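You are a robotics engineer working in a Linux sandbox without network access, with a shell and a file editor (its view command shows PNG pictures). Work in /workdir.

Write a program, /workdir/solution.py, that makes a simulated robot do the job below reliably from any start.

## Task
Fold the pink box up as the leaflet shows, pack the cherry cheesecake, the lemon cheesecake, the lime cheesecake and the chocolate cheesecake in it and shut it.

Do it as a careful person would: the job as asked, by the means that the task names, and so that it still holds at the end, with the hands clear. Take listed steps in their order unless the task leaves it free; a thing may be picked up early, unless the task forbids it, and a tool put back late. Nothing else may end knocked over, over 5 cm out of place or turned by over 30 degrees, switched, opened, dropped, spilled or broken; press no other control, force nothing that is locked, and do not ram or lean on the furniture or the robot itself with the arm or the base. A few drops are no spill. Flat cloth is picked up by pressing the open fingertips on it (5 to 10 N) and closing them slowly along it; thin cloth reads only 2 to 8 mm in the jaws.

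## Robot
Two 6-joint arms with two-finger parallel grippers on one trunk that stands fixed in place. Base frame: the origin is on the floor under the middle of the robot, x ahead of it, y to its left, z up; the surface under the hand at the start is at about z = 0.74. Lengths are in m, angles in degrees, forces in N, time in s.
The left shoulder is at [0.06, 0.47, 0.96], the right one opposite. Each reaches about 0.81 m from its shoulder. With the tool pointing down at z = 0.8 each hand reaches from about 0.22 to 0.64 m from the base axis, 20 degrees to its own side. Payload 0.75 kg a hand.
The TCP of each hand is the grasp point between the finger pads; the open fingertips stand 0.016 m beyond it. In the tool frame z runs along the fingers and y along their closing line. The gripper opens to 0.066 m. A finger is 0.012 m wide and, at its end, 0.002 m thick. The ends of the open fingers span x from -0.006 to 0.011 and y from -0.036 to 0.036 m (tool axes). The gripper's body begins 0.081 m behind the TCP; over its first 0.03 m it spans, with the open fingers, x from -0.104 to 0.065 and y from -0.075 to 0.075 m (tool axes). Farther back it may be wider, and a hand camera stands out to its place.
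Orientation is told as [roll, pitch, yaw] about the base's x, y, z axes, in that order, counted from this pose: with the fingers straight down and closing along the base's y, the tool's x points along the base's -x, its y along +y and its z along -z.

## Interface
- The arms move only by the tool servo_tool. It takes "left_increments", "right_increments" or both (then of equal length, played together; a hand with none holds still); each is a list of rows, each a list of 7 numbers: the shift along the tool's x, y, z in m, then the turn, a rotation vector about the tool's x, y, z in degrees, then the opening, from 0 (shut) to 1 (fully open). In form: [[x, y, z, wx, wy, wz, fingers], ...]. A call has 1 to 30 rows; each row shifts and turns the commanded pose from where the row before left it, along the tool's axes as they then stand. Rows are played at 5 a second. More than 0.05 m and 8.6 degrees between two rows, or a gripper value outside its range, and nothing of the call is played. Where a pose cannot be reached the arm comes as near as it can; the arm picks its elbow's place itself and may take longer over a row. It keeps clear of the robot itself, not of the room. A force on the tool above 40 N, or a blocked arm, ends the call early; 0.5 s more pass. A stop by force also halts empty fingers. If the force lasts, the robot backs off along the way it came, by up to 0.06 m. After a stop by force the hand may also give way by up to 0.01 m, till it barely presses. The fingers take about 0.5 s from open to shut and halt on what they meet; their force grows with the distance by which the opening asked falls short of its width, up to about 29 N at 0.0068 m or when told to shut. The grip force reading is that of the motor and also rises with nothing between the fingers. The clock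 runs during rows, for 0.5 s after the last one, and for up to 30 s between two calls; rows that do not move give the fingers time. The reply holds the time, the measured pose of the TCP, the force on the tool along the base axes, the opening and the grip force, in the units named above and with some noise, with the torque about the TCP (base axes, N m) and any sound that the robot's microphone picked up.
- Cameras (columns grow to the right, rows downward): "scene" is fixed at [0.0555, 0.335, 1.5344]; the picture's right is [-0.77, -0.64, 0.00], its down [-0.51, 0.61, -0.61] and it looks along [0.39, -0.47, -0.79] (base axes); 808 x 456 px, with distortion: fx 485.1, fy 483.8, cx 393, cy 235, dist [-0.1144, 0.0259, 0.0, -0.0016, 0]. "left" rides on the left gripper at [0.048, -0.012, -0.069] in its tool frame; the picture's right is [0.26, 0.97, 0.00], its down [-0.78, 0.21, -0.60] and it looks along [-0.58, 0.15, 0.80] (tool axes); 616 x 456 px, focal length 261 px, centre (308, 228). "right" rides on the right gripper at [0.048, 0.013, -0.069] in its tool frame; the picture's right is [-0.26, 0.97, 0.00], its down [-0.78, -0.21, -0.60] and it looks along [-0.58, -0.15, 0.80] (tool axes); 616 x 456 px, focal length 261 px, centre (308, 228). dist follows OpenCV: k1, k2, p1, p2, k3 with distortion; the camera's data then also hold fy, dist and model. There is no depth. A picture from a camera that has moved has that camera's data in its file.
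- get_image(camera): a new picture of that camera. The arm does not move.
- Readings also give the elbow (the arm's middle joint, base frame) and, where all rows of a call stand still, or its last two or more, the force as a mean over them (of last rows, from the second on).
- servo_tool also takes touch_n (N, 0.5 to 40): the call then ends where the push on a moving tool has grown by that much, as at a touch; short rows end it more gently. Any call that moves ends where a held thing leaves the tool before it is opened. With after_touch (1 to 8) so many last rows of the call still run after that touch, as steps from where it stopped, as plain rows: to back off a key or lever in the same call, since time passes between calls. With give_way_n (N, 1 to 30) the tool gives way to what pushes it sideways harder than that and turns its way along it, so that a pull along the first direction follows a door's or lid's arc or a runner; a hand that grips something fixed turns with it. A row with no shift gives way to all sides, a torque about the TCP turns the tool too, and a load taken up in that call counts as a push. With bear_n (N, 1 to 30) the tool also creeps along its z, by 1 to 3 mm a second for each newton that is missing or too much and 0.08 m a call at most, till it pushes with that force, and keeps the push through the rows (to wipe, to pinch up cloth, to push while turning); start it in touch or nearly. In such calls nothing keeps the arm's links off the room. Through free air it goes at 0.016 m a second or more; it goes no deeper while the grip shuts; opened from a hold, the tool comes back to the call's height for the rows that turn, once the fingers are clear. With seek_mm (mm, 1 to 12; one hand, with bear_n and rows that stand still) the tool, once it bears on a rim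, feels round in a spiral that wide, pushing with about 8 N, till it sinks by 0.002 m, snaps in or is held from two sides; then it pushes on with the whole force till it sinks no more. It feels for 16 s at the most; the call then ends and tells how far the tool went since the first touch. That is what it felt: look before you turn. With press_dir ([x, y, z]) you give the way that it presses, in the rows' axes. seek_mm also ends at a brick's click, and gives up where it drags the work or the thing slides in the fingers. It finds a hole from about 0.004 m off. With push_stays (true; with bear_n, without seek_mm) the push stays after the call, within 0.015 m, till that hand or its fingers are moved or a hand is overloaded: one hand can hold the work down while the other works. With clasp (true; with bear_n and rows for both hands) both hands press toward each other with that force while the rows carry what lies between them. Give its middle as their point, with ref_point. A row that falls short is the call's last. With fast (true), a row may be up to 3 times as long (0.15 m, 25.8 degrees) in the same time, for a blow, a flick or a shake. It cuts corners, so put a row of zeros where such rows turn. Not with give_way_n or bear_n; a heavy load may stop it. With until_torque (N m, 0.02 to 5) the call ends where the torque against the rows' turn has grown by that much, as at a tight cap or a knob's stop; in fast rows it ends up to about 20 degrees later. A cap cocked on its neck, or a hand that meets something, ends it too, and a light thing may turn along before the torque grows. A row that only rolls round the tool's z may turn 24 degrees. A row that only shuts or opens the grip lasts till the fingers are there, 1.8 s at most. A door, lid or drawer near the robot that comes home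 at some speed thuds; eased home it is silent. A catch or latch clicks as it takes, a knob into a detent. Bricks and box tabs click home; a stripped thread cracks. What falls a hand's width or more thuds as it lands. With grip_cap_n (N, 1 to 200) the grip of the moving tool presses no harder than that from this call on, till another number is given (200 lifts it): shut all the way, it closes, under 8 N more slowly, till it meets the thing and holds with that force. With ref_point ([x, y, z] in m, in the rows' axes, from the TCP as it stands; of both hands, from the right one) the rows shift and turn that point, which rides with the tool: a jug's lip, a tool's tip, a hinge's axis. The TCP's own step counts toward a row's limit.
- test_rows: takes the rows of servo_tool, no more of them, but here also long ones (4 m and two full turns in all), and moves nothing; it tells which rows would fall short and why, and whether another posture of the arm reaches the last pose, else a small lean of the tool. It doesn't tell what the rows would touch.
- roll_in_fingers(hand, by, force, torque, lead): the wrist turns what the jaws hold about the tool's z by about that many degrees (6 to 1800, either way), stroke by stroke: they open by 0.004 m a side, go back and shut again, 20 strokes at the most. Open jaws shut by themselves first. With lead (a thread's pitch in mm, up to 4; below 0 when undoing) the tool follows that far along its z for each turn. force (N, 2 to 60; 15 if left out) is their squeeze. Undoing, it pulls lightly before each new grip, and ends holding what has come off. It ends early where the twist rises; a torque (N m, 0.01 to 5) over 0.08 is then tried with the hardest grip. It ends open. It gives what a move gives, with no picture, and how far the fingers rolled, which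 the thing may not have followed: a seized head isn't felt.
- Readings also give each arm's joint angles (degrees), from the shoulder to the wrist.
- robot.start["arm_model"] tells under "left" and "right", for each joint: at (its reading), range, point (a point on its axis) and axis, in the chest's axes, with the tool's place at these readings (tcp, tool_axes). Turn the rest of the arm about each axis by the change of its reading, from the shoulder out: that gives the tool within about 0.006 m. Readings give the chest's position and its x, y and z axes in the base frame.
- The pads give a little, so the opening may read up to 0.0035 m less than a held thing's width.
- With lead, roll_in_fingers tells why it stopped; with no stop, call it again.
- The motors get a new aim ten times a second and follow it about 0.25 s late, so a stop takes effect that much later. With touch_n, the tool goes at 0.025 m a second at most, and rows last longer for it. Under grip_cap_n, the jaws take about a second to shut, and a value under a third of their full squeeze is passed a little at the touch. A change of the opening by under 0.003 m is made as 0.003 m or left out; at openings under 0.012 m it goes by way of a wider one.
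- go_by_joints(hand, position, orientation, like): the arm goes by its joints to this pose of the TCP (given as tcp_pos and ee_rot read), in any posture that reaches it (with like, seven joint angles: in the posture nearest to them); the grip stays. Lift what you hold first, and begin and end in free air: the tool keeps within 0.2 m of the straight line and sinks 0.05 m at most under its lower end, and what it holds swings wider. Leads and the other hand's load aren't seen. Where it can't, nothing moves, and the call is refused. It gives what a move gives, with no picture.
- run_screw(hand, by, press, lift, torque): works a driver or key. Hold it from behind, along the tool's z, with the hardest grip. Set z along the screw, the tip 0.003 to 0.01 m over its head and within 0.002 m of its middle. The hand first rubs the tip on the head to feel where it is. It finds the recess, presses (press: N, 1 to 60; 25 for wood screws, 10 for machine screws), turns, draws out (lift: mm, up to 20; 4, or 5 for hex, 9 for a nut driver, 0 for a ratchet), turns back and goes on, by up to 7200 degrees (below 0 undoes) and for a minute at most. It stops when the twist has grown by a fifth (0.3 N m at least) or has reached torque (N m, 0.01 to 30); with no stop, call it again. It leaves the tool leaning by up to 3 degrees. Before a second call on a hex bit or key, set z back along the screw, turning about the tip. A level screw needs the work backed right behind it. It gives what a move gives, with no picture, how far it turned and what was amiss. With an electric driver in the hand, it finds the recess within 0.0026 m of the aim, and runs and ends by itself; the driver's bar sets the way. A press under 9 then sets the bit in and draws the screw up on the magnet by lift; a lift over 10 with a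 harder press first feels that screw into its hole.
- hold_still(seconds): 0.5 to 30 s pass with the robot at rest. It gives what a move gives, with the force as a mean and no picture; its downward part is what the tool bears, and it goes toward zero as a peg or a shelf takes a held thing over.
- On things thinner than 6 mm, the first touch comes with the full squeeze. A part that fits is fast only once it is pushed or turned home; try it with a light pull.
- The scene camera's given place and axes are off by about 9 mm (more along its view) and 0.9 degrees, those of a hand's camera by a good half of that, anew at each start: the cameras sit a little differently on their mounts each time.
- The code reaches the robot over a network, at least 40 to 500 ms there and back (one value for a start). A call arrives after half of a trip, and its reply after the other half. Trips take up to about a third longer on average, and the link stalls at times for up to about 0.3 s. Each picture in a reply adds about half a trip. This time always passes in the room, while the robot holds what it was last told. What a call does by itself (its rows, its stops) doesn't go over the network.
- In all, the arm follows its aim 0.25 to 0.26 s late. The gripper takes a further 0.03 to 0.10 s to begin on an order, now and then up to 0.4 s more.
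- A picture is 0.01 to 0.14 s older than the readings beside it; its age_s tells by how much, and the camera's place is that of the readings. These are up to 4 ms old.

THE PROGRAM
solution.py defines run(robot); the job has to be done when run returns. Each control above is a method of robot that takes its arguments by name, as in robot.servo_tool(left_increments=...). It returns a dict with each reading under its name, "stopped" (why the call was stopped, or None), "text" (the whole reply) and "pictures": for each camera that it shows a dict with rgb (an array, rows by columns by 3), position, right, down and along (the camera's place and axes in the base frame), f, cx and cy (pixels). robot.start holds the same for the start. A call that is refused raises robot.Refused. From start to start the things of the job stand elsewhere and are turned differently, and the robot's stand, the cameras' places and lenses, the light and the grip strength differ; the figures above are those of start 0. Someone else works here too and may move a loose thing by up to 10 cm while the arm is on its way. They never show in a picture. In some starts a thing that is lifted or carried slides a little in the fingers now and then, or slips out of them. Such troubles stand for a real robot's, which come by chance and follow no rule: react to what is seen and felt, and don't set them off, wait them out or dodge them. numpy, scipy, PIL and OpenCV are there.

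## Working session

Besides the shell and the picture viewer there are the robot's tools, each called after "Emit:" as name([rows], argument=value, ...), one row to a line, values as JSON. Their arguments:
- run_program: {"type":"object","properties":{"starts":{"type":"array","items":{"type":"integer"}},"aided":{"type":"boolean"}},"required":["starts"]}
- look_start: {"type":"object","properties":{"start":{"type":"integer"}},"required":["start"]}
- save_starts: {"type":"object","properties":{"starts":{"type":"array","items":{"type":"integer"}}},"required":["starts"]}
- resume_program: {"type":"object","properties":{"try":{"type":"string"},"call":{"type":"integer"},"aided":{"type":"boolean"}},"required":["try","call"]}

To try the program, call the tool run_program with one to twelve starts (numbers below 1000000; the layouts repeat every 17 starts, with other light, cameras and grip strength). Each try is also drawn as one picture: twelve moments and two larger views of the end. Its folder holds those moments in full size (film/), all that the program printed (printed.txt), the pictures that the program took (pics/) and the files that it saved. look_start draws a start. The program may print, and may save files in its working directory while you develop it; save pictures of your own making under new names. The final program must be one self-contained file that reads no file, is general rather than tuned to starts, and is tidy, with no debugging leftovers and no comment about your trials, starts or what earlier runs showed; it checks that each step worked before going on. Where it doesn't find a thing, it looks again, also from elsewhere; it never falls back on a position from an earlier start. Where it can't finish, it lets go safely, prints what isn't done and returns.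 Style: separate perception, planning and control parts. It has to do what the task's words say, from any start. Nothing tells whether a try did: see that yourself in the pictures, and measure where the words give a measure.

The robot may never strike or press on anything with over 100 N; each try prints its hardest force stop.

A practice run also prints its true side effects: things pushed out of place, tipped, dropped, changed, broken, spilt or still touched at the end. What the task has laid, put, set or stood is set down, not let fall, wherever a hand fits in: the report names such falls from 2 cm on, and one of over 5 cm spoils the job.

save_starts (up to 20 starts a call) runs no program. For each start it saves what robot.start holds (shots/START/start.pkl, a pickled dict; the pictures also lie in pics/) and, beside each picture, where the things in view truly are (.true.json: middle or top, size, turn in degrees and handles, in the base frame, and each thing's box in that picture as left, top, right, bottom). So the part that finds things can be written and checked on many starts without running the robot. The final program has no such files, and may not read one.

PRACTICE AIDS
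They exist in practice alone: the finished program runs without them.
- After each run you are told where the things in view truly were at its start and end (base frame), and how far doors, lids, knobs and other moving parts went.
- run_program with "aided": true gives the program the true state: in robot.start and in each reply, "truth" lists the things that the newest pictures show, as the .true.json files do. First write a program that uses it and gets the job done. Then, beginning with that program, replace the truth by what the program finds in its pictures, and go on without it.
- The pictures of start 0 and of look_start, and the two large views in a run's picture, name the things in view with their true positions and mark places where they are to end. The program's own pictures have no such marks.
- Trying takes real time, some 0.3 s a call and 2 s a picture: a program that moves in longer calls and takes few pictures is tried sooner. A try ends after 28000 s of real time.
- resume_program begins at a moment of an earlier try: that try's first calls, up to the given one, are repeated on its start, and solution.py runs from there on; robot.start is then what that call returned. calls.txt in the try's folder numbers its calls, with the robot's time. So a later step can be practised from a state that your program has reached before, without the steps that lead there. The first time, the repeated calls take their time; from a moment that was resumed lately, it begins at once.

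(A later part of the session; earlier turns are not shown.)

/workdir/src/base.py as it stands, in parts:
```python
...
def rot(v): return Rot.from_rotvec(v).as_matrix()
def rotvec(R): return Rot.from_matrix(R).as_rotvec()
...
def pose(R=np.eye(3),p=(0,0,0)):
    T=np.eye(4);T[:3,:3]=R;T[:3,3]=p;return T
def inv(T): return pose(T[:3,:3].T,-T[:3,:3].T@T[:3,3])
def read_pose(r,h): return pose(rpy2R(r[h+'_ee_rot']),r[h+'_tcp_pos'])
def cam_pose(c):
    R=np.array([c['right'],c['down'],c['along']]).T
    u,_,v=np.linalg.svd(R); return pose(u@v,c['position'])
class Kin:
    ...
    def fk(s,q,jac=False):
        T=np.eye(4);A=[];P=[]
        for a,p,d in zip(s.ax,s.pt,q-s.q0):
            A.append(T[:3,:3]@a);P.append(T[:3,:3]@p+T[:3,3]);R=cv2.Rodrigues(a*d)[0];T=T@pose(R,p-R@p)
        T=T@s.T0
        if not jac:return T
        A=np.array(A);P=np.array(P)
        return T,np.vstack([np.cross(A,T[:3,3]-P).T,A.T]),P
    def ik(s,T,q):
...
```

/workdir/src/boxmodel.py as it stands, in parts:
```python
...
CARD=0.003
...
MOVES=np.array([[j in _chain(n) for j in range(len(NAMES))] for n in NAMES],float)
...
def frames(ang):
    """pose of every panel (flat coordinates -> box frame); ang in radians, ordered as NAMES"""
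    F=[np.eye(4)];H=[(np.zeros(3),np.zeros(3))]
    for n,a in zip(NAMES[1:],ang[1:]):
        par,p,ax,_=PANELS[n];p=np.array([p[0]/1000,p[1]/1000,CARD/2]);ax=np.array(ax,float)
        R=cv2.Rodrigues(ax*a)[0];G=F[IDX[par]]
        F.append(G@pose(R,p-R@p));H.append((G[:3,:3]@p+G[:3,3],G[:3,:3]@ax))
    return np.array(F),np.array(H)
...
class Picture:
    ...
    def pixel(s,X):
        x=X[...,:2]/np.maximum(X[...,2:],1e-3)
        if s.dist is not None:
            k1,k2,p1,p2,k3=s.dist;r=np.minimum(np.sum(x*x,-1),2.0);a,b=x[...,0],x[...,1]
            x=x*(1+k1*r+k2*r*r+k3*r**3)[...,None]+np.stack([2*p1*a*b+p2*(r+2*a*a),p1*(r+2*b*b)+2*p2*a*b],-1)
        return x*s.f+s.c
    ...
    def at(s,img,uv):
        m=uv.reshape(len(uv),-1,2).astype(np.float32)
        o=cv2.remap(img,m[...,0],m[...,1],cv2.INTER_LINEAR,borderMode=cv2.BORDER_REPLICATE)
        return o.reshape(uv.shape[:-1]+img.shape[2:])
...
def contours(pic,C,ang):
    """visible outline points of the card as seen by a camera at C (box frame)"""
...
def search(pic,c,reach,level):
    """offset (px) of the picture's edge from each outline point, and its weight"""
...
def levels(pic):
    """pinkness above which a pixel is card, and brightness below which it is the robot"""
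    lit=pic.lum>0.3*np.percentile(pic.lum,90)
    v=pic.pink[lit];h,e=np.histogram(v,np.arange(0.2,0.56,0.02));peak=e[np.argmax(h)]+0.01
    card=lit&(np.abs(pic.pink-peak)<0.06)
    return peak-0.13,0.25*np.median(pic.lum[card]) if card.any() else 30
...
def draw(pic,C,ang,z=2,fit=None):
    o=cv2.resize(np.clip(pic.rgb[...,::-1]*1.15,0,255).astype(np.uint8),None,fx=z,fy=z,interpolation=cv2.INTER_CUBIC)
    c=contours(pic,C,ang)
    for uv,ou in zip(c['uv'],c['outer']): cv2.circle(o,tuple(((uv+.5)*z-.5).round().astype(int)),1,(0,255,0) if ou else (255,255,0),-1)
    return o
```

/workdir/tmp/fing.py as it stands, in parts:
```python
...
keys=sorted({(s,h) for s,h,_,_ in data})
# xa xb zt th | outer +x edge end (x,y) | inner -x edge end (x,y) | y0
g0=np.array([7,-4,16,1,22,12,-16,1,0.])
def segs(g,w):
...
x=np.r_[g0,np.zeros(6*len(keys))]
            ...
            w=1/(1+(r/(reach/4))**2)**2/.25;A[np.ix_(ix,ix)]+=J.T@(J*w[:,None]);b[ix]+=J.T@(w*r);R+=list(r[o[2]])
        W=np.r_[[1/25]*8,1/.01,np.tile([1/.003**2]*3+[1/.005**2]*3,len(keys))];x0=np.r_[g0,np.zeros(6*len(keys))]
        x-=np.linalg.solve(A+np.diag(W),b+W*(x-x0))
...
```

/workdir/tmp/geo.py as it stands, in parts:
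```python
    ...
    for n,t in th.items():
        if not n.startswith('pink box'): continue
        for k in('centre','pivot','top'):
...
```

View /workdir/tmp/m1.png

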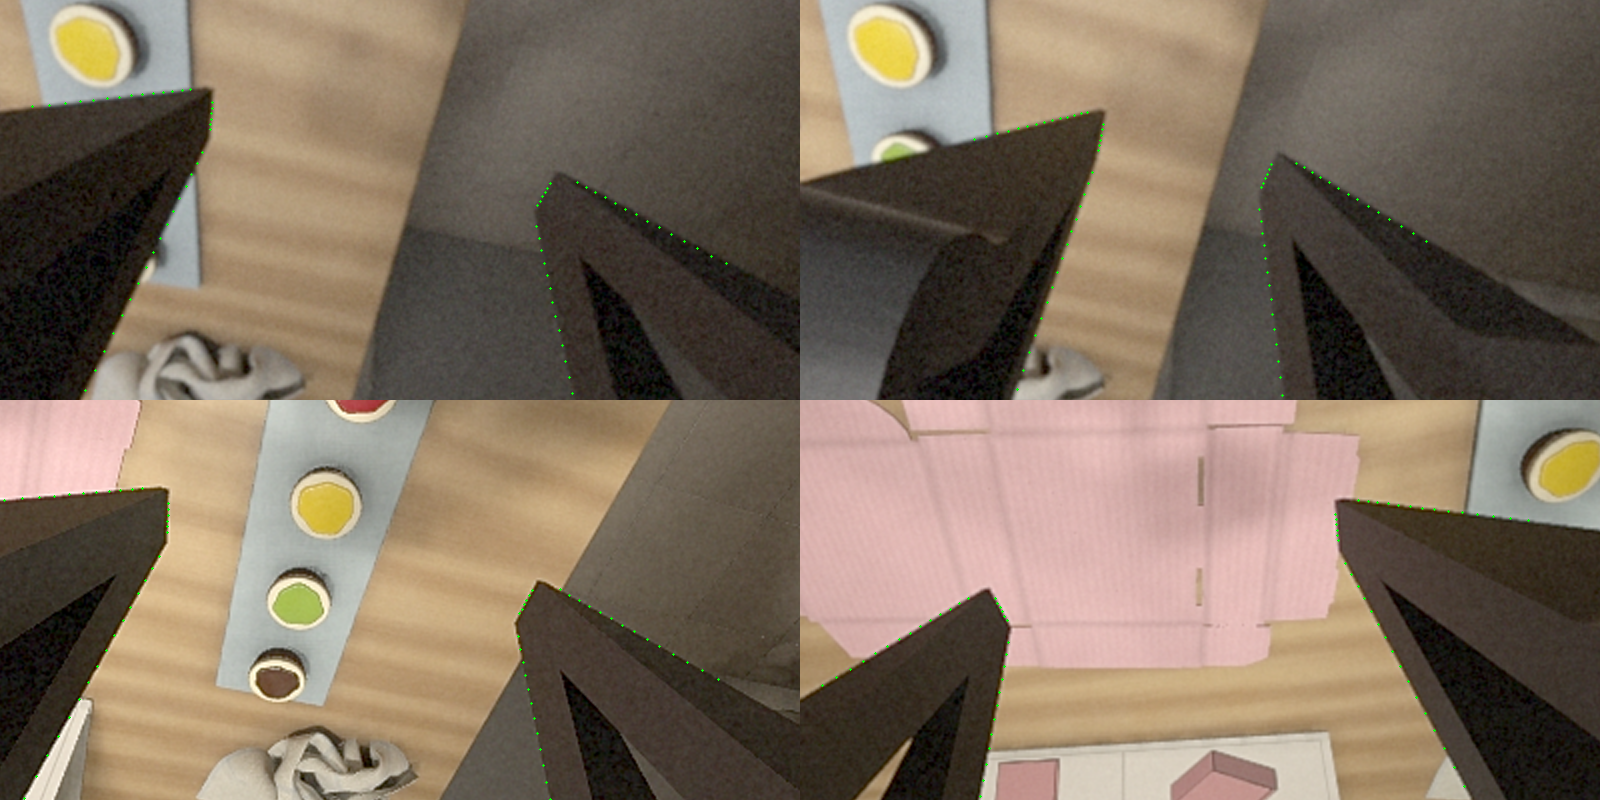

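```bash
cd /workdir; sed -i 's|W=np.r_\[\[1/25\]\*8,1/.01,np.tile(\[1/.003\*\*2\]\*3+\[1/.005\*\*2\]\*3,len(keys))\]|W=np.r_[1e4,1/25,1e4,[1/25]*5,1/1.,np.tile([1/.004**2,1/.004**2,1/.007**2]+[1/.005**2]*3,len(keys))]|; s|g0=np.array(\[7,-4,16,1,22,12,-16,1,0.\])|g0=np.array([7.4,-2.4,16,1.8,20,16,-16,3,0.])|' tmp/fing.py; python3 tmp/fing.py | tail -7
cat > src/core.py <<'E'
from boxmodel import *
HANDS=('left','right');TABLE=0.74;OPEN=0.066
TIP=np.array([0.0025,0,0.016])
def unit(v): v=np.asarray(v,float);return v/np.linalg.norm(v)
def apply(T,p): return np.asarray(p,float)@T[:3,:3].T+T[:3,3]
def cuboid(x,y,z): return np.array([(a,b,c) for a in x for b in y for c in z],float)/1000
def hand_parts(h,width):
    """convex pieces of a gripper in its tool frame"""
    blade=np.vstack([cuboid((-2.4,7.4),(0,1.8),(16,)),cuboid((-24,29),(5,25),(-44,))])
    heel=np.vstack([cuboid((-24,29),(5,25),(-44,)),cuboid((-20,25),(5,34),(-80,))])
    P=[(p+[0,width/2,0])*[1,s,1] for s in(1,-1) for p in(blade,heel)];y=13 if h=='right' else -13
    return P+[cuboid((-24,28),(-75,75),(-81,-118)),cuboid((40,65),(y-11,y+11),(-66,-88)),cuboid((-108,-55),(-23,23),(-95,-150)),cuboid((-36,26),(-26,26),(-118,-215))]
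class Arm:
    """kinematics by the readings, the commanded pose, and the joints' play"""
    def __init__(s,st,h):
        s.h=h;s.kin=Kin(st,h);s.cmd=read_pose(st,h);s.q=s.kin.q0.copy();s.grip=1.0;s.read(st)
        s.aim=s.q.copy();s.way=np.zeros(6);s.mount=inv(s.tcp)@cam_pose(st['pictures'][h])
        s.fr=np.radians(np.r_[np.zeros(6),0.17,1.1,0.47,0.15,0.25,0.18,0.5,3.0,1.7,0.25])
        s.frP=np.diag(np.radians(np.r_[[0.2]*3,[0.5]*3,0.05,0.25,0.12,0.05,0.08,0.05,0.2,1,0.5,0.2])**2);s.origin=s.cmd[:3,3].copy()
    def read(s,r):
        h=s.h;s.tcp=read_pose(r,h);s.q=s.kin.ik(s.tcp,np.radians(r[h+'_joint angles'])[Kin.J])[0]
        s.width=r[h+'_grip_width'];s.force=np.array(r.get(h+'_mean force',r[h+'_force']));s.squeeze=r[h+'_grip_force']
    def play(s,q,way):
        """matrix that takes the friction figures to (reading - command) of each joint"""
        T,J,P=s.kin.fk(q,True);far=np.hypot(*(P[4]-P[1])[:2])-0.45;G=np.eye(6);G[:3,3:]=np.cross(np.eye(3),T[:3,3]-s.origin).T
        A=np.zeros((6,16));A[:,:6]=np.linalg.solve(J.T@J+1e-4*np.eye(6),J.T@G);A[:,6:12]=-np.diag(way)
        A[1,12:15]=1,far,-way[1]*far;A[2,15]=1
        return A
    def learn(s,moved):
        qc,err=s.kin.ik(s.cmd,s.q);use=(np.abs(s.way)>0.99)&(moved*s.way>np.radians(0.3))
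        if err>1e-4 or not use.any():return
        A=s.play(s.q,s.way)[use];r=(s.q-qc)[use]-A@s.fr
        if np.abs(r).max()>np.radians(2.5):return
        s.frP[:6,:6]+=np.eye(6)*np.radians(0.01)**2
        K=s.frP@A.T@np.linalg.inv(A@s.frP@A.T+np.diag(np.radians([.1,.25,.3,.15,.2,.2])[use]**2))
        s.fr+=K@r;s.frP-=K@A@s.frP
SL={'left':0,'right':18};SC=36;BX=42;AN=47
class World:
    """one Kalman filter for the arms' errors, the cameras' mounts, the box's pose and its folds"""
    WANDER=np.radians([0.25,0.25,0.3,0.45,0.45,0.4])
    def __init__(s,st,arms):
        s.arms=arms;n=AN+len(NAMES);s.x=np.zeros(n);s.x[BX+2]=TABLE
        hand=np.r_[np.radians([1.5,1.2,1.2,3,3,3]),s.WANDER,0.004,0.004,0.007,[0.006]*3]
        s.P=np.diag(np.r_[hand,hand,[0.01]*3,[0.012]*3,0.03,0.03,0.0005,0.15,1e-5,[1e-4]*len(NAMES)]**2)
        s.seen={h:arms[h].q.copy() for h in HANDS};s.scene=cam_pose(st['pictures']['scene'])
    @property
    def ang(s):return s.x[AN:]
    @property
    def box(s):return pose(rot([0,0,s.x[BX+3]]),s.x[BX:BX+3])
    def deg(s,n):return float(np.degrees(s.ang[IDX[n]]))
    def offset(s,h,q):
        i=SL[h];return s.x[i:i+6]+s.x[i+6:i+12]*s.keep(h,q)
    def keep(s,h,q):return np.exp(-np.linalg.norm(q-s.seen[h])/1.2)
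    def tool(s,h):
        a=s.arms[h];return a.kin.fk(a.q+s.offset(h,a.q))
    def drift(s,h):
        q=s.arms[h].q;k=s.keep(h,q);i=slice(SL[h]+6,SL[h]+12)
        s.x[i]*=k;s.P[i]*=k;s.P[:,i]*=k;s.P[i,i]+=np.diag(s.WANDER**2*(1-k*k)+np.radians(0.03)**2);s.seen[h]=q.copy()
    def loosen(s,i,sigma,value=None):
        s.P[i,i]+=sigma**2
        if value is not None:
            s.P[i]=0;s.P[:,i]=0;s.P[i,i]=sigma**2;s.x[i]=value
    def nudge(s,shift,turn):
        for i,v in((BX,shift),(BX+1,shift),(BX+3,turn)):s.loosen(i,v)
    def expect(s,n,deg,sigma):s.loosen(AN+IDX[n],np.radians(sigma),np.radians(deg))
    def camera(s,name,q=None):
        """true pose of a camera, and its change with the state"""
        J=np.zeros((6,len(s.x)))
        if name=='scene':T,i=s.scene,SC
        else:
            a=s.arms[name];k=SL[name];F,Jq,P=a.kin.fk(q+s.x[k:k+6]+s.x[k+6:k+12],True);T=F@a.mount;i=k+12
        C=T@pose(rot(s.x[i+3:i+6]),s.x[i:i+3]);J[:3,i:i+3]=T[:3,:3];J[3:,i+3:i+6]=T[:3,:3]
        if name!='scene':J[:,k:k+6]=J[:,k+6:k+12]=np.vstack([np.cross(Jq[3:].T,C[:3,3]-P).T,Jq[3:]])
        return C,J
    def shot(s,name,c):
        pic=Picture(c);pic.name=name;pic.q=None;pic.level=levels(pic)
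        if name!='scene':
            a=s.arms[name];pic.q=a.kin.ik(pic.given@inv(a.mount),a.q)[0];s.drift(name)
        C,_=s.camera(name,pic.q);m=np.zeros((pic.h,pic.w),np.uint8)
        for h in HANDS:
            T=inv(C)@s.tool(h)
            for part in hand_parts(h,s.arms[h].width)[:2 if False else 8]:
                X=apply(T,part)
                if h==name and len(part)==8 and X[:,2].min()<0.012:continue
                if X[:,2].min()>0.005:cv2.fillConvexPoly(m,cv2.convexHull(np.clip(pic.pixel(X),-3000,3000).astype(np.int32)),1)
        pic.robot=cv2.dilate(m,np.ones((5,5),np.uint8))>0;pic.lum=np.where(pic.robot&(pic.pink<pic.level[0]),0,pic.lum).astype(np.float32)
        return pic
    def solve(s,measure,reaches,noise):
        """iterated robust update; measure(reach) gives the Jacobian, the offsets and the weights"""
        x0=s.x.copy();W=np.linalg.inv(s.P)
        for reach in reaches:
            J,off,w=measure(reach);d=np.zeros(len(x0));sig=max(noise,reach/5)
            for it in range(6):
                r=off-J@d;u=w/(1+(r/(reach/4*(2 if it==0 else 1)))**2)**2/sig**2
                A=J.T@(J*u[:,None])+W;d=np.linalg.solve(A,J.T@(u*off)-W@(s.x-x0))
            s.x+=d
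        s.P=np.linalg.inv(A);s.P=(s.P+s.P.T)/2
        return off-J@d,w
    def fit_box(s,pics,reaches=(12,8,5,3,2.5)):
        def one(pic,reach):
            C,Jc=s.camera(pic.name,pic.q);B=s.box;c=contours(pic,inv(B)@C,s.ang);off,w=search(pic,c,reach,pic.level)
            X=apply(B,c['X']);m=c['m']@B[:3,:3].T;J=-np.c_[m,np.cross(X-C[:3,3],m)]@Jc
            J[:,BX:BX+3]=m;J[:,BX+3]=np.cross(X-B[:3,3],m)[:,2]
            J[:,AN:]=np.einsum('njc,nc->nj',np.cross(c['H'][None,:,1],c['X'][:,None]-c['H'][None,:,0]),c['m'])*MOVES[c['k']]
            pic.c_last=c;pic.open=pic.at(pic.lum,c['uv']+2*c['n'])>pic.level[1] if len(off) else w>0
            return J*c['gain'][:,None],off,w
        r,w=s.solve(lambda reach:[np.concatenate(a) for a in zip(*(one(p,reach) for p in pics))],reaches,1.2)
        hit=(w>0)&(np.abs(r)<1.2);k=np.concatenate([p.c_last['k'] for p in pics]);op=np.concatenate([p.open&p.c_last['outer'] for p in pics])
        s.support={n:(int(np.sum(hit&(k==i))),int(np.sum((op|hit)&(k==i)))) for i,n in enumerate(NAMES)}
        return int(np.sum(hit&op)),int(op.sum())
    def fit_fingers(s,pic):
        h=pic.name;a=s.arms[h];i=SL[h]+12;X=[];D=[];O=[];mm=lambda x,y,z,g:np.array([x,g*(a.width*500+y),z])/1000
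        for g in(1,-1):
            for p,q,t,o in(((7.4,FT,16),FO,np.linspace(.08,.75,14),(1,0,0)),((FB,0,16),FI,np.linspace(.08,1.2,18),(-1,-g,0)),((7.4,0,16),(FB,0,16),np.linspace(.25,.8,6),(0,-g,.3))):
                p,q=mm(*p,g),mm(*q,g);X+=list(p+t[:,None]*(q-p));D+=[q-p]*len(t);O+=[o]*len(t)
        X,D,O=np.array(X),np.array(D),np.array(O,float);red=pic.soft[...,0].copy()
        def view(m,Y):return pic.pixel(apply(inv(a.mount@pose(rot(m[3:]),m[:3])),Y))
        def measure(reach):
            m=s.x[i:i+6];u=view(m,X);t=view(m,X+0.01*D)-u;n=np.c_[t[:,1],-t[:,0]];n/=np.linalg.norm(n,axis=1)[:,None]
            n*=np.sign(np.sum(n*(view(m,X+1e-3*O)-u),1))[:,None]
            st=np.arange(-reach-3,reach+3.01,.5);l=pic.at(red,u[:,None]+st[None,:,None]*n[:,None]);k=np.arange(6,len(st)-6)
            sc=np.log((l[:,k+4]+10)/(l[:,k-4]+10))*(l[:,k+4]>60);j=sc.argmax(1);r=np.arange(len(j));ok=sc[r,j]>.45;j+=6
            lo,hi=l[r,j-6],l[r,j+6];mix=np.clip((l[r[:,None],j[:,None]+np.arange(-6,7)]-hi[:,None])/(lo-hi+1e-6)[:,None],0,1)
            J=np.zeros((len(X),len(s.x)));J[:,i:i+6]=np.array([np.sum((view(m+e,X)-u)*n,1)/1e-6 for e in np.eye(6)*1e-6]).T
            return J,st[j-6]+.5*(mix.sum(1)-.5),ok*1.0
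        r,w=s.solve(measure,(45,30,20,12,6,3),0.6)
        return float(np.mean((w>0)&(np.abs(r)<0.8)))
    def silhouette(s,pic,C,F,k=4):
        m=np.zeros((pic.h//k,pic.w//k),np.uint8);T=inv(C)@F
        for i,_,_,q in PIECES:
            X=q@T[i,:3,:2].T+T[i,:3,3]+T[i,:3,2]*CARD/2
            if X[:,2].max()>0.03:cv2.fillConvexPoly(m,np.clip((pic.pixel(X)+.5)/k*8-4,-3e4,3e4).astype(np.int32),1,shift=3)
        return m
    def evidence(s,pic,k=4):
        e=np.where(pic.lum<pic.level[1],0,np.where(pic.pink>pic.level[0],1,-1)).astype(np.float32)
        return cv2.resize(e,(pic.w//k,pic.h//k),interpolation=cv2.INTER_AREA)
    def find_box(s,pics,spread=(0.12,0.12,0.6)):
        """coarse search of the box's place by its silhouette"""
        F=frames(s.ang)[0];V=[(p,s.camera(p.name,p.q)[0],s.evidence(p)) for p in pics];rng=np.random.default_rng(0)
        score=lambda b:sum(float(np.sum(e*s.silhouette(p,inv(pose(rot([0,0,b[2]]),[b[0],b[1],TABLE]))@C,F))) for p,C,e in V)
        B=s.x[[BX,BX+1,BX+3]]+rng.uniform(-1,1,(200,3))*spread;B[0]=s.x[[BX,BX+1,BX+3]];S=np.array([score(b) for b in B]);sp=np.array(spread)/3
        for it in range(9):
            top=np.argsort(-S)[:8];N=B[top][rng.integers(0,8,50)]+rng.normal(size=(50,3))*sp;sp*=0.65
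            B=np.vstack([B[top],N]);S=np.r_[S[top],[score(b) for b in N]]
        for i,v,sg in zip((BX,BX+1,BX+3),B[np.argmax(S)],(0.03,0.03,0.15)):s.loosen(i,sg,v)
        return S.max()
FT,FB,FO,FI=1.8,-2.4,(15.4,19.4,-24),(-16.8,3.9,-24)
class Rig:
    def __init__(s,robot,st):
        s.robot=robot;s.arms={h:Arm(st,h) for h in HANDS};s.w=World(st,s.arms);s.last=st
        s.goal={h:s.w.tool(h) for h in HANDS};s.calls=0
    def take(s,r):
        s.last=r
        for a in s.arms.values():a.read(r)
        extra=[l for l in r['text'].split('\n') if not l.startswith(('left_','right_','chest','t:','left joints','right joints','truth'))]
        if extra or r['stopped']:print('  !',r['t'],r['stopped'],extra)
    def look(s,name):
        r=s.robot.get_image(camera=name);s.calls+=1;s.truth=r.get('truth')
        return s.w.shot(name,r['pictures'][name])
    def joints(s,h,T,q):
        q,err=s.arms[h].kin.ik(T,q+s.w.offset(h,q));return q-s.w.offset(h,q),err
    def path(s,h,keys,step,turn):
        """poses and openings, a row each, through the key poses"""
        A=s.goal[h];g0=s.arms[h].grip;out=[]
        for key in keys:
            B,g=key if isinstance(key,tuple) else (key,g0);g=g0 if g is None else g
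            a,b=apply(A,TIP),apply(B,TIP);rv=rotvec(B[:3,:3]@A[:3,:3].T)
            n=int(np.ceil(max(np.linalg.norm(b-a)/step,np.degrees(np.linalg.norm(rv))/turn,abs(g-g0)*OPEN/max(step,0.004)/2,1e-6)))
            for t in np.arange(1,n+1)/n:
                R=rot(rv*t)@A[:3,:3];out.append((pose(R,a+(b-a)*t-R@TIP),g0+(g-g0)*t))
            A,g0=B,g
        return out
    def rows(s,h,path):
        a=s.arms[h];rows=[]
        for T,g in path:
            q,err=s.joints(h,T,a.aim)
            if err>2e-3:raise RuntimeError(f'{h} cannot reach {T[:3,3].round(3)} {err:.3f}')
            a.way=np.clip(a.way+(q-a.aim)/np.radians(0.12),-1,1);a.aim=q
            C=a.kin.fk(q-a.play(q,a.way)@a.fr);D=inv(a.cmd)@C;v=rotvec(D[:3,:3])
            k=int(max(np.linalg.norm(D[:3,3])/0.049,np.degrees(np.linalg.norm(v))/8.5))+1
            for i in range(k):rows.append([float(x) for x in(*(rot(-v*i/k)@D[:3,3]/k),*np.degrees(v/k),np.clip(g,0,1))])
            a.cmd=C;a.grip=g;s.goal[h]=T
        return rows
    def move(s,step=0.03,turn=7,rest=1,free=True,opts={},**keys):
        q0={h:s.arms[h].q.copy() for h in keys};R={h:s.rows(h,s.path(h,k if isinstance(k,list) else [k],step,turn)) for h,k in keys.items()}
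        n=max(map(len,R.values()))+rest
        for h in R:R[h]+=[[0.]*6+[float(s.arms[h].grip)]]*(n-len(R[h]))
        for i in range(0,n,30):
            s.take(s.robot.servo_tool(**{h+'_increments':R[h][i:i+30] for h in R},**opts));s.calls+=1
        if free:
            for h in R:s.arms[h].learn(s.arms[h].q-q0[h])
    def error(s,h):return apply(s.w.tool(h),TIP)-apply(s.goal[h],TIP)
def grip_pose(tip,z,y,at=(0,0,0)):
    """tool pose with fingers along z, closing along y, and the point at (from between the tips) on tip"""
    z=unit(z);x=unit(np.cross(y,z));R=np.c_[x,np.cross(z,x),z];return pose(R,np.asarray(tip,float)-R@(TIP+at))
E
```

```text
4 [  7.4   -2.42  16.     1.78  15.43  19.43 -16.82   3.94   0.07] 0.08327938892535974 2666
3 [  7.4   -2.43  16.     1.75  15.43  19.41 -16.77   3.91   0.08] 0.08067066907801633 2660
(0, 'left') [-2.93 -8.36  6.4 ] [-0.07  0.07  0.15]
(0, 'right') [ 0.28 -0.42 -9.77] [ 0.18 -0.27  0.12]
(16, 'left') [-2.84  1.75 -3.54] [-0.32 -0.08  0.09]
(16, 'right') [1.41 4.29 0.09] [0.49 0.04 0.43]
std [2.4  3.11 6.57] [0.2  0.25 0.23] mean [ 1.2   0.42 -0.18]
```

```bash
cd /workdir; sed -i 's/FT,FB,FO,FI=.*/FT,FB,FO,FI=1.75,-2.43,(15.43,19.41,-24),(-16.77,3.91,-24)/' src/core.py; cat > tmp/env.py <<'E'
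import sys;sys.path.insert(0,'src')
from core import *
ims=[]
for s in (2,9,15,14):
    st=pickle.load(open(f'shots/{s}/start.pkl','rb'));p=Picture(st['pictures']['scene'])
    o=np.ascontiguousarray((255*(p.rgb[...,::-1]/255)**.6).astype(np.uint8))
    def line(a,b,c):
        X=apply(inv(p.given),np.linspace(a,b,60));X=X[X[:,2]>.1];cv2.polylines(o,[p.pixel(X).round().astype(np.int32)],False,c,1)
    line((.2,-.6,.833),(.2,.6,.833),(0,255,0));line((.15,-.6,.833),(.15,.6,.833),(255,255,0))
    for x in (.25,.6,.7):line((x,-.6,.74),(x,.3,.74),(0,0,255))
    for y in (-.6,-.5,0):line((.25,y,.74),(.8,y,.74),(255,0,0))
    for h in HANDS:
        T=inv(p.given)@read_pose(st,h)
        for part in hand_parts(h,.066):cv2.polylines(o,[cv2.convexHull(p.pixel(apply(T,part)).astype(np.int32))],True,(0,255,255))
    ims.append(o)
cv2.imwrite('tmp/m1.png',np.vstack([np.hstack(ims[:2]),np.hstack(ims[2:])]))
E
python3 tmp/env.py
```

```text
(no output)
```

View /workdir/tmp/m1.png

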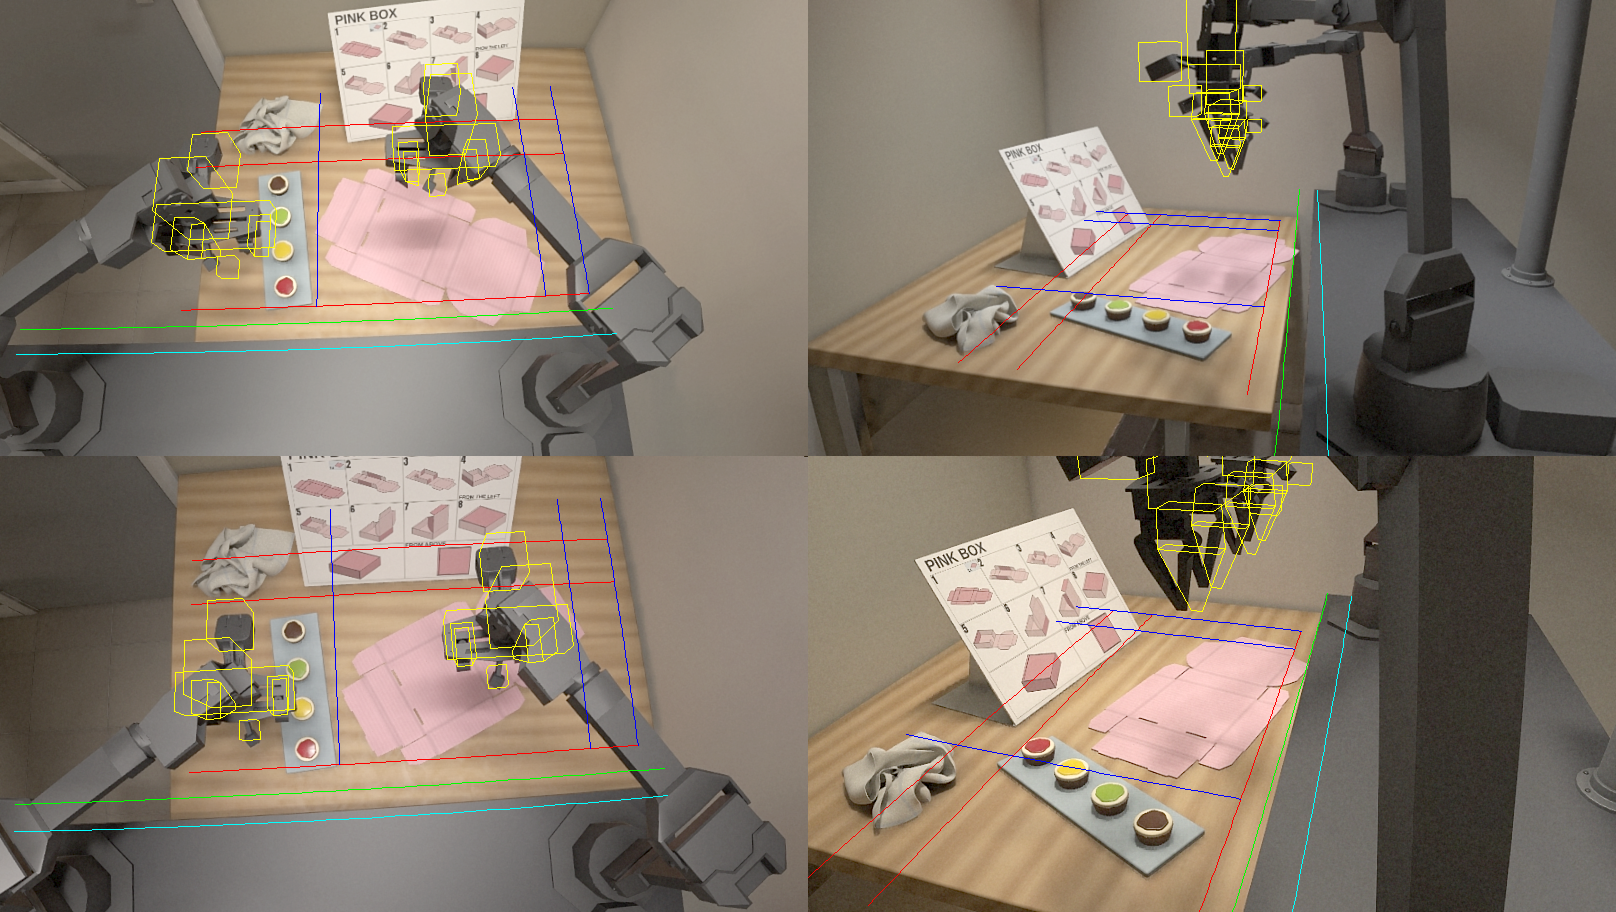

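```bash
cd /workdir; cat > src/dev.py <<'E'
from core import *
import sys
np.set_printoptions(precision=1,suppress=True,linewidth=200)
SHORT={'pink box right side':'sideR','pink box left side':'sideL','pink box right back ear':'bearR','pink box left back ear':'bearL','pink box right front ear':'fearR','pink box left front ear':'fearL','pink box back wall':'back','pink box front wall':'front','pink box inner wall':'inner','pink box wall top':'top','pink box lid':'lid','pink box lid flap':'flap','pink box right lid wing':'wingR','pink box left lid wing':'wingL'}
def truth(rig,tr=None):
    tr=tr or rig.truth or [];o={SHORT[t['name']]:t['now'] for t in tr if t['name'] in SHORT and abs(t['now'])>0.5}
    b=[t for t in tr if t['name']=='pink box']
    return (f"box {b[0]['centre']} {b[0]['yaw']} tilt {b[0]['tilt']} " if b else '')+str(o)
def est(rig):
    w=rig.w;return f"est {w.x[BX:BX+2].round(4).tolist()} {np.degrees(w.x[BX+3]):.1f} "+str({n:round(w.deg(n),1) for n in NAMES if abs(w.deg(n))>0.5})
def save(rig,name):
    r=rig.robot;rig.robot=None;pickle.dump(rig,open(f'{name}.pkl','wb'));rig.robot=r;print('saved',name,'call',rig.calls)
def load(robot,path):
    rig=pickle.load(open(path,'rb'));rig.robot=robot;return rig
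NPIC=[0]
def snap(rig,pic,tag=''):
    w=rig.w;C=inv(w.box)@w.camera(pic.name,pic.q)[0];o=draw(pic,C,w.ang,1)
    cv2.putText(o,f'{NPIC[0]} {tag}',(5,20),0,.6,(255,255,255),2);cv2.imwrite(f'v{NPIC[0]:02d}.png',o);NPIC[0]+=1
def see(rig,name,tag='',fit=True,reaches=(12,8,5,3,2.5)):
    p=rig.look(name);n=rig.w.fit_box([p],reaches) if fit else None;snap(rig,p,tag);print(NPIC[0]-1,tag,name,n,est(rig) if fit else '','| true',truth(rig));return p
def tipb(rig,h,at=(0,0,0)):return apply(inv(rig.w.box),apply(rig.w.tool(h),TIP+at))*1e3
def show(rig,h,tag='',at=(0,0,0)):
    print('  ',tag,h,'tip',tipb(rig,h,at),'err',rig.error(h)@rig.w.box[:3,:3]*1e3,'F',rig.arms[h].force@rig.w.box[:3,:3],'w %.1f'%(rig.arms[h].width*1e3))
def B(rig,tip,z,y,at=(0,0,0)):return rig.w.box@grip_pose(np.array(tip)/1000,z,y,at)
sind=lambda a:np.sin(np.radians(a));cosd=lambda a:np.cos(np.radians(a))
def survey(robot):
    st=robot.start;rig=Rig(robot,st);w=rig.w
    w.x[BX:BX+2]=0.43,-0.18;w.x[BX+3]=np.pi
    P=[w.shot(n,st['pictures'][n]) for n in('right','scene')]
    print('fingers',w.fit_fingers(P[0]));w.find_box(P);print(est(rig))
    print(w.fit_box(P,(30,20,12,8,5,3,2.5)),est(rig));rig.goal={h:w.tool(h) for h in HANDS}
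    return rig
E
cat > tmp/mont.py <<'E'
import sys,glob,cv2,numpy as np
d=sys.argv[1];fs=sorted(glob.glob(d+'/v*.png'))
if len(sys.argv)>2 and sys.argv[2]!='all':fs=[fs[i] for i in eval('list(np.r_['+sys.argv[2]+'])') if i<len(fs)]
sc=float(sys.argv[3]) if len(sys.argv)>3 else 0.75;n=int(sys.argv[4]) if len(sys.argv)>4 else 4
ims=[]
for f in fs:
    im=cv2.imread(f)
    if im.shape[1]>616:
        t=im[:30,:300].copy();im=im[:,96:712].copy();im[:30,:300]=t
    ims.append(cv2.resize(im,None,fx=sc,fy=sc,interpolation=cv2.INTER_AREA if sc<1 else cv2.INTER_CUBIC))
while len(ims)%n:ims.append(ims[0]*0)
cv2.imwrite('tmp/m1.png',np.vstack([np.hstack(ims[i:i+n]) for i in range(0,len(ims),n)]))
E
cat > solution.py <<'E'
import sys;sys.path.insert(0,'/workdir/src')
from dev import *
def run(robot):
    rig=survey(robot);w=rig.w
    zl=(0,sind(45),-cosd(45));yl=(1,0,0)
    rig.move(left=B(rig,(0,-90,110),(0,sind(25),-cosd(25)),yl),right=B(rig,(60,120,200),(0,0,-1),(0,-1,0)))
    p=rig.look('left');print('fingers',w.fit_fingers(p));w.fit_box([p],(40,30,20,12,8,5,3,2.5));snap(rig,p)
    see(rig,'right',reaches=(20,12,8,5,3,2.5))
    rig.move(left=B(rig,(0,-55,30),zl,yl));see(rig,'left');show(rig,'left')
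    al=25;zr=(-sind(al),0,-cosd(al));yr=(-1,0,0);at=(0,-0.033,0)
    rig.move(right=B(rig,(140,30,100),zr,yr,at));see(rig,'right');show(rig,'right','',at)
    for z in(15,8,3,0,-3,-6,-10):
        rig.move(left=B(rig,(0,-55,z),zl,yl),step=0.004,rest=2,free=z>5);show(rig,'left',z)
    see(rig,'left',fit=False)
    rig.move(right=B(rig,(140,30,20),zr,yr,at));see(rig,'right');show(rig,'right','',at)
    save(rig,'a')
    for z in(10,5,2,0,-2,-4):
        rig.move(right=B(rig,(140,30,z),zr,yr,at),step=0.003,rest=2,free=z>4);show(rig,'right',z,at)
    for x in(135,132,129,126,123):
        rig.move(right=B(rig,(x,30,-2),zr,yr,at),step=0.002,rest=2,free=False);show(rig,'right',x,at)
    see(rig,'right',fit=False)
    for a in(5,10,20,40,60,90):
        r=44 if a<30 else 41
        rig.move(right=B(rig,(81.5+r*cosd(a),30,r*sind(a)),zr,yr,at),step=0.003,rest=2,free=False);show(rig,'right',a,at)
        if a>5:see(rig,'right',str(a),fit=False)
    rig.move(right=B(rig,(140,30,50),zr,yr,at),step=0.01);see(rig,'right',fit=False)
    robot.hold_still(seconds=10);see(rig,'right',fit=False)
E
```

```text
(no output)
```

Emit:
run_program(starts=[16], aided=true)

```text
start 16: the program crashed; ended at 24 s after 15 calls; force stops 0; side effects: cake box is still touched; picture: runs/005_start16/film.png
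truly, at the start (base frame, m): pink box middle [0.397, -0.145, 0.741], turned -174.0 degrees; cherry cheesecake middle [0.29, 0.126, 0.762], turned -87.0 degrees; pink box inside top [0.397, -0.146, 0.743], turned -174.0 degrees; lemon cheesecake middle [0.37, 0.13, 0.762], turned -37.0 degrees; lime cheesecake middle [0.45, 0.133, 0.762], turned 13.0 degrees; chocolate cheesecake middle [0.529, 0.137, 0.762], turned 63.0 degrees; cake board middle [0.41, 0.132, 0.745], turned -87.0 degrees; pink box right front ear middle [0.281, -0.051, 0.741], turned to -0.0 degrees (shut 90.0, open 0.0); pink box inner wall middle [0.38, 0.014, 0.741], turned to 0.0 degrees (shut 90.0, open 0.0); pink box right side middle [0.292, -0.156, 0.741], turned to -0.0 degrees (shut 90.0, open 0.0); pink box front wall middle [0.386, -0.041, 0.741], turned to -0.0 degrees (shut 90.0, open 0.0); pink box wall top middle [0.383, -0.014, 0.741], turned to -0.0 degrees (shut 90.0, open 0.0); pink box left front ear middle [0.491, -0.029, 0.741], turned to -0.0 degrees (shut 90.0, open 0.0); cheesecloth middle [0.697, 0.195, 0.761], its own corners [[0.671, 0.182, 0.742], [0.653, 0.29, 0.765], [0.717, 0.218, 0.806], [0.768, 0.074, 0.741]], 23% lying open; pink box right back ear middle [0.303, -0.258, 0.741], turned to 0.0 degrees (shut 90.0, open 0.0); pink box back wall middle [0.408, -0.248, 0.741], turned to -0.0 degrees (shut 90.0, open 0.0)
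truly, at the end (base frame, m): pink box middle [0.398, -0.145, 0.741], turned -174.0 degrees; pink box inside top [0.398, -0.147, 0.743], turned -174.0 degrees; lemon cheesecake middle [0.37, 0.13, 0.762], turned -37.0 degrees; lime cheesecake middle [0.45, 0.133, 0.762], turned 13.0 degrees; chocolate cheesecake middle [0.529, 0.137, 0.762], turned 63.0 degrees; pink box front wall middle [0.386, -0.042, 0.741], turned to 0.0 degrees (shut 90.0, open 0.0); pink box wall top middle [0.384, -0.014, 0.741], turned to -0.0 degrees (shut 90.0, open 0.0); pink box inner wall middle [0.381, 0.013, 0.742], turned to -0.0 degrees (shut 90.0, open 0.0); pink box left front ear middle [0.492, -0.03, 0.741], turned to 0.0 degrees (shut 90.0, open 0.0); pink box left side middle [0.503, -0.134, 0.741], turned to 0.0 degrees (shut 90.0, open 0.0); pink box right front ear middle [0.281, -0.052, 0.741], turned to 0.0 degrees (shut 90.0, open 0.0); pink box right side middle [0.292, -0.157, 0.741], turned to 0.0 degrees (shut 90.0, open 0.0); pink box right back ear middle [0.303, -0.259, 0.741], turned to 0.0 degrees (shut 90.0, open 0.0); pink box back wall middle [0.409, -0.249, 0.741], turned to 0.0 degrees (shut 90.0, open 0.0); pink box left back ear middle [0.514, -0.237, 0.741], turned to 0.0 degrees (shut 90.0, open 0.0); cake board middle [0.41, 0.132, 0.745], turned -87.0 degrees
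truly, parts that move: pink box right front ear turns from 90 (shut) to 0 (open) degrees: -0 at the start, -0 to -0 on the way, 0 at the end; pink box inner wall turns from 90 (shut) to 0 (open) degrees: 0 at the start, 0 to 0 on the way, -0 at the end; pink box right side turns from 90 (shut) to 0 (open) degrees: -0 at the start, -0 to -0 on the way, 0 at the end; pink box front wall turns from 90 (shut) to 0 (open) degrees: -0 at the start, -0 to -0 on the way, 0 at the end; pink box wall top turns from 90 (shut) to 0 (open) degrees: -0 at the start, -0 to -0 on the way, -0 at the end; pink box left front ear turns from 90 (shut) to 0 (open) degrees: -0 at the start, -0 to -0 on the way, 0 at the end; pink box right back ear turns from 90 (shut) to 0 (open) degrees: 0 at the start, 0 to 0 on the way, 0 at the end; pink box back wall turns from 90 (shut) to 0 (open) degrees: -0 at the start, -0 to -0 on the way, 0 at the end
fingers 0.9736842105263158
est [0.4146, -0.1625] 185.5 {}
(563, 620) est [0.3965, -0.1397] 185.8 {}
fingers 0.9473684210526315
1  right (203, 212) est [0.3996, -0.1432] 185.7 {} | true box [0.397, -0.145, 0.741] -174.0 tilt 0 {}
2  left (63, 64) est [0.4003, -0.1439] 185.6 {} | true box [0.397, -0.145, 0.741] -174.0 tilt 0 {}
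    left tip [ -0.9 -58.   29.8] err [-1.5 -2.2 -0.2] F [-0.   0.8  1.4] w 66.1
3  right (176, 195) est [0.4011, -0.1435] 185.7 {} | true box [0.397, -0.145, 0.741] -174.0 tilt 0 {}
    right tip [134.9  25.  100.9] err [-5.8 -5.   1.4] F [1.8 3.4 0. ] w 66.1
   15 left tip [ -3.1 -54.3  16.7] err [-3.1  0.7  1.7] F [ 2.  -3.8  2.3] w 66.1
   8 left tip [ -3.3 -55.    9.2] err [-3.3  0.   1.2] F [ 2.2 -3.4  2.3] w 66.1
   3 left tip [ -4.7 -53.1   8.4] err [-4.7  1.9  5.4] F [ 2.5 -3.8  5.2] w 66.1
   0 left tip [ -5.  -52.4   8.4] err [-5.   2.6  8.4] F [ 1.5 -3.2  5.9] w 66.1
   -3 left tip [ -5.9 -50.7   8.4] err [-5.9  4.3 11.4] F [ 2.1 -3.5  8.2] w 66.1
   -6 left tip [ -6.3 -50.    8.3] err [-6.3  5.  14.3] F [ 1.9 -3.3  9.5] w 66.1
   -10 left tip [ -8.3 -47.1   8.3] err [-8.3  7.9 18.3] F [ 1.9 -3.4 11.4] w 66.1
4  left None  | true box [0.398, -0.145, 0.741] -174.0 tilt 0 {}
Traceback (most recent call last):
  File "solution.py", line 15, in run
    rig.move(right=B(rig,(140,30,20),zr,yr,at));see(rig,'right');show(rig,'right','',at)
    ~~~~~~~~^^^^^^^^^^^^^^^^^^^^^^^^^^^^^^^^^^^
  File "/workdir/src/core.py", line 185, in move
    q0={h:s.arms[h].q.copy() for h in keys};R={h:s.rows(h,s.path(h,k if isinstance(k,list) else [k],step,turn)) for h,k in keys.items()}
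                                                 ~~~~~~^^^^^^^^^^^^^^^^^^^^^^^^^^^^^^^^^^^^^^^^^^^^^^^^^^^^^^^^
  File "/workdir/src/core.py", line 177, in rows
    if err>2e-3:raise RuntimeError(f'{h} cannot reach {T[:3,3].round(3)} {err:.3f}')
                ^^^^^^^^^^^^^^^^^^^^^^^^^^^^^^^^^^^^^^^^^^^^^^^^^^^^^^^^^^^^^^^^^^^^
RuntimeError: right cannot reach [ 0.3 -0.2  0.8] 0.049
```

```bash
cd /workdir; cat > tmp/ik.py <<'E'
import sys;sys.path.insert(0,'src')
from dev import *
st=pickle.load(open('shots/16/start.pkl','rb'));K=Kin(st,'right')
Bx=pose(rot([0,0,np.radians(186)]),[.397,-.145,.74])
for al in(0,25,45):
  for y in(-1,1):
    q=K.q0
    for z in (200,100,60,20,0):
        q,e=K.ik(Bx@grip_pose(np.array([140,30,z])/1000,(-sind(al),0,-cosd(al)),(y,0,0),(0,y*.033,0)),q)
        if z in(100,0):print(al,y,z,np.degrees(q),round(e,4))
E
python3 tmp/ik.py
```

```text
0 -1 100 [ 50.3  13.4 114.    0.   52.6 134.2] 0.0
0 -1 0 [ 50.3  27.3 116.9   0.1  35.7 134.2] 0.0
0 1 100 [ 50.8  14.  113.1  -0.   52.9 -45.2] 0.0
0 1 0 [ 50.8  27.8 116.   -0.1  36.3 -45.2] 0.0
25 -1 100 [ 62.7   5.1 127.8 -34.9  38.1 172.8] 0.0
25 -1 0 [ 62.7  22.  130.6 -59.2  24.2 175. ] 0.4086
25 1 100 [ 63.2   5.7 126.9 -34.8  38.6  -7. ] 0.0
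25 1 0 [ 63.2  22.4 129.6 -57.9  24.8  20. ] 0.0
45 -1 100 [ 74.6   5.8 136.2 -70.6  44.2 175. ] 0.4918
45 -1 0 [ 74.6  26.3 136.6 -93.4  41.3 175. ] 0.8704
45 1 100 [ 75.    6.5 135.2 -70.   44.7  34.4] 0.0
45 1 0 [ 75.   26.6 135.6 -92.1  41.4  64.3] 0.0
```

```bash
cd /workdir; cat > tmp/an9.py <<'E'
import sys;sys.path.insert(0,'src')
from base import *
np.set_printoptions(precision=2,suppress=True,linewidth=200)
for run,H in(('003_start0','right'),('003_start16','right'),('003_start16','left')):
    log=pickle.load(open(f'runs/{run}/log.pkl','rb'));st=log[0][1]
    K=Kin(st,H);D=[]
    for e in log[1:]:
        if e[0]!='move' or e[1]!=H:continue
        _,h,T,r=e
        q=np.radians(r[h+'_joint angles'])[Kin.J];M=read_pose(r,h)
        qc,err=K.ik(T,q);qm,_=K.ik(M,q)
        F,J,P=K.fk(qm,True)
        if err<1e-4 and np.abs(qm-qc).max()<0.05:D.append((qm,qm-qc,J.T@np.r_[r[h+'_force'],r[h+'_wrist_torque']]))
    q,dq,tau=(np.array(a) for a in zip(*D));near=np.abs(np.diff(q,axis=0)).max(1)<0.05
    a,b=np.diff(dq,axis=0)[near],np.diff(tau,axis=0)[near]
    print(run,H,'K',(a*b).sum(0)/(a*a).sum(0),'K2',(b*b).sum(0)/(a*b).sum(0),'tau range',tau.std(0),tau.mean(0))
E
python3 tmp/an9.py
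```

```text
003_start0 right K [ 53.76  -4.32 102.13   0.81 -47.36   2.12] K2 [  545.97 -1715.45   218.75 21208.31  -322.8     90.49] tau range [0.47 0.68 1.51 0.13 1.05 0.02] [-0.02  0.15  0.01  0.02 -0.04  0.  ]
003_start16 right K [ 42.33  -6.18 103.07   3.14 -30.07   0.52] K2 [ 960.84 -900.9   212.03 5231.33 -745.71  339.55] tau range [0.41 0.7  1.62 0.13 1.04 0.02] [-0.02  0.17 -0.09  0.01 -0.13  0.  ]
003_start16 left K [ 27.62   8.95 119.95  -2.85 -60.49  -0.16] K2 [ 1564.97   990.92   285.82 -1203.95  -265.72  -393.89] tau range [0.38 0.73 1.38 0.1  0.83 0.02] [ 0.03  0.13  0.04 -0.   -0.01 -0.  ]
```

```bash
cd /workdir; python3 - <<'E'
s=open('src/core.py').read()
s=s.replace("s.goal={h:s.w.tool(h) for h in HANDS};s.calls=0","s.goal={h:s.w.tool(h) for h in HANDS};s.calls=0;s.log=[]")
s=s.replace("        for a in s.arms.values():a.read(r)\n","        for a in s.arms.values():a.read(r)\n        s.log.append({h:(a.q.copy(),a.cmd.copy(),a.force.copy(),r[h+'_wrist_torque'],a.way.copy(),a.fr.copy()) for h,a in s.arms.items()})\n")
open('src/core.py','w').write(s)
E
cat > solution.py <<'E'
import sys;sys.path.insert(0,'/workdir/src')
from dev import *
def run(robot):
    rig=survey(robot);w=rig.w
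    zl=(0,sind(45),-cosd(45));yl=(1,0,0);atl=(0.005,0,0)
    rig.move(left=B(rig,(0,-90,110),(0,sind(25),-cosd(25)),yl),right=B(rig,(60,120,200),(0,0,-1),(0,-1,0)))
    p=rig.look('left');print('fingers',w.fit_fingers(p));w.fit_box([p],(40,30,20,12,8,5,3,2.5));snap(rig,p)
    see(rig,'right',reaches=(20,12,8,5,3,2.5))
    rig.move(left=B(rig,(0,-55,30),zl,yl,atl));see(rig,'left');show(rig,'left','',atl)
    al=25;zr=(-sind(al),0,-cosd(al));yr=(1,0,0);at=(0,0.033,0)
    rig.move(right=B(rig,(140,50,100),zr,yr,at));see(rig,'right');show(rig,'right','',at)
    for z in(15,8,3,0,-3,-6,-10):
        rig.move(left=B(rig,(0,-55,z),zl,yl,atl),step=0.004,rest=2,free=z>5);show(rig,'left',z,atl)
    see(rig,'left');show(rig,'left',z,atl)
    rig.move(right=B(rig,(140,50,20),zr,yr,at));see(rig,'right');show(rig,'right','',at)
    save(rig,'a')
    for z in(10,5,2,0,-2,-4):
        rig.move(right=B(rig,(140,50,z),zr,yr,at),step=0.003,rest=2,free=z>4);show(rig,'right',z,at)
    for x in(135,132,129,126,123):
        rig.move(right=B(rig,(x,50,-2),zr,yr,at),step=0.002,rest=2,free=False);show(rig,'right',x,at)
    see(rig,'right',fit=False)
    for a in(5,10,20,40,60,90):
        r=44 if a<30 else 41
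        rig.move(right=B(rig,(81.5+r*cosd(a),50,r*sind(a)),zr,yr,at),step=0.003,rest=2,free=False);show(rig,'right',a,at)
        if a>5:see(rig,'right',str(a),fit=False)
    rig.move(right=B(rig,(140,50,50),zr,yr,at),step=0.01);see(rig,'right',fit=False)
    robot.hold_still(seconds=10);see(rig,'right',fit=False);show(rig,'left','',atl);save(rig,'b')
E
```

```text
(no output)
```

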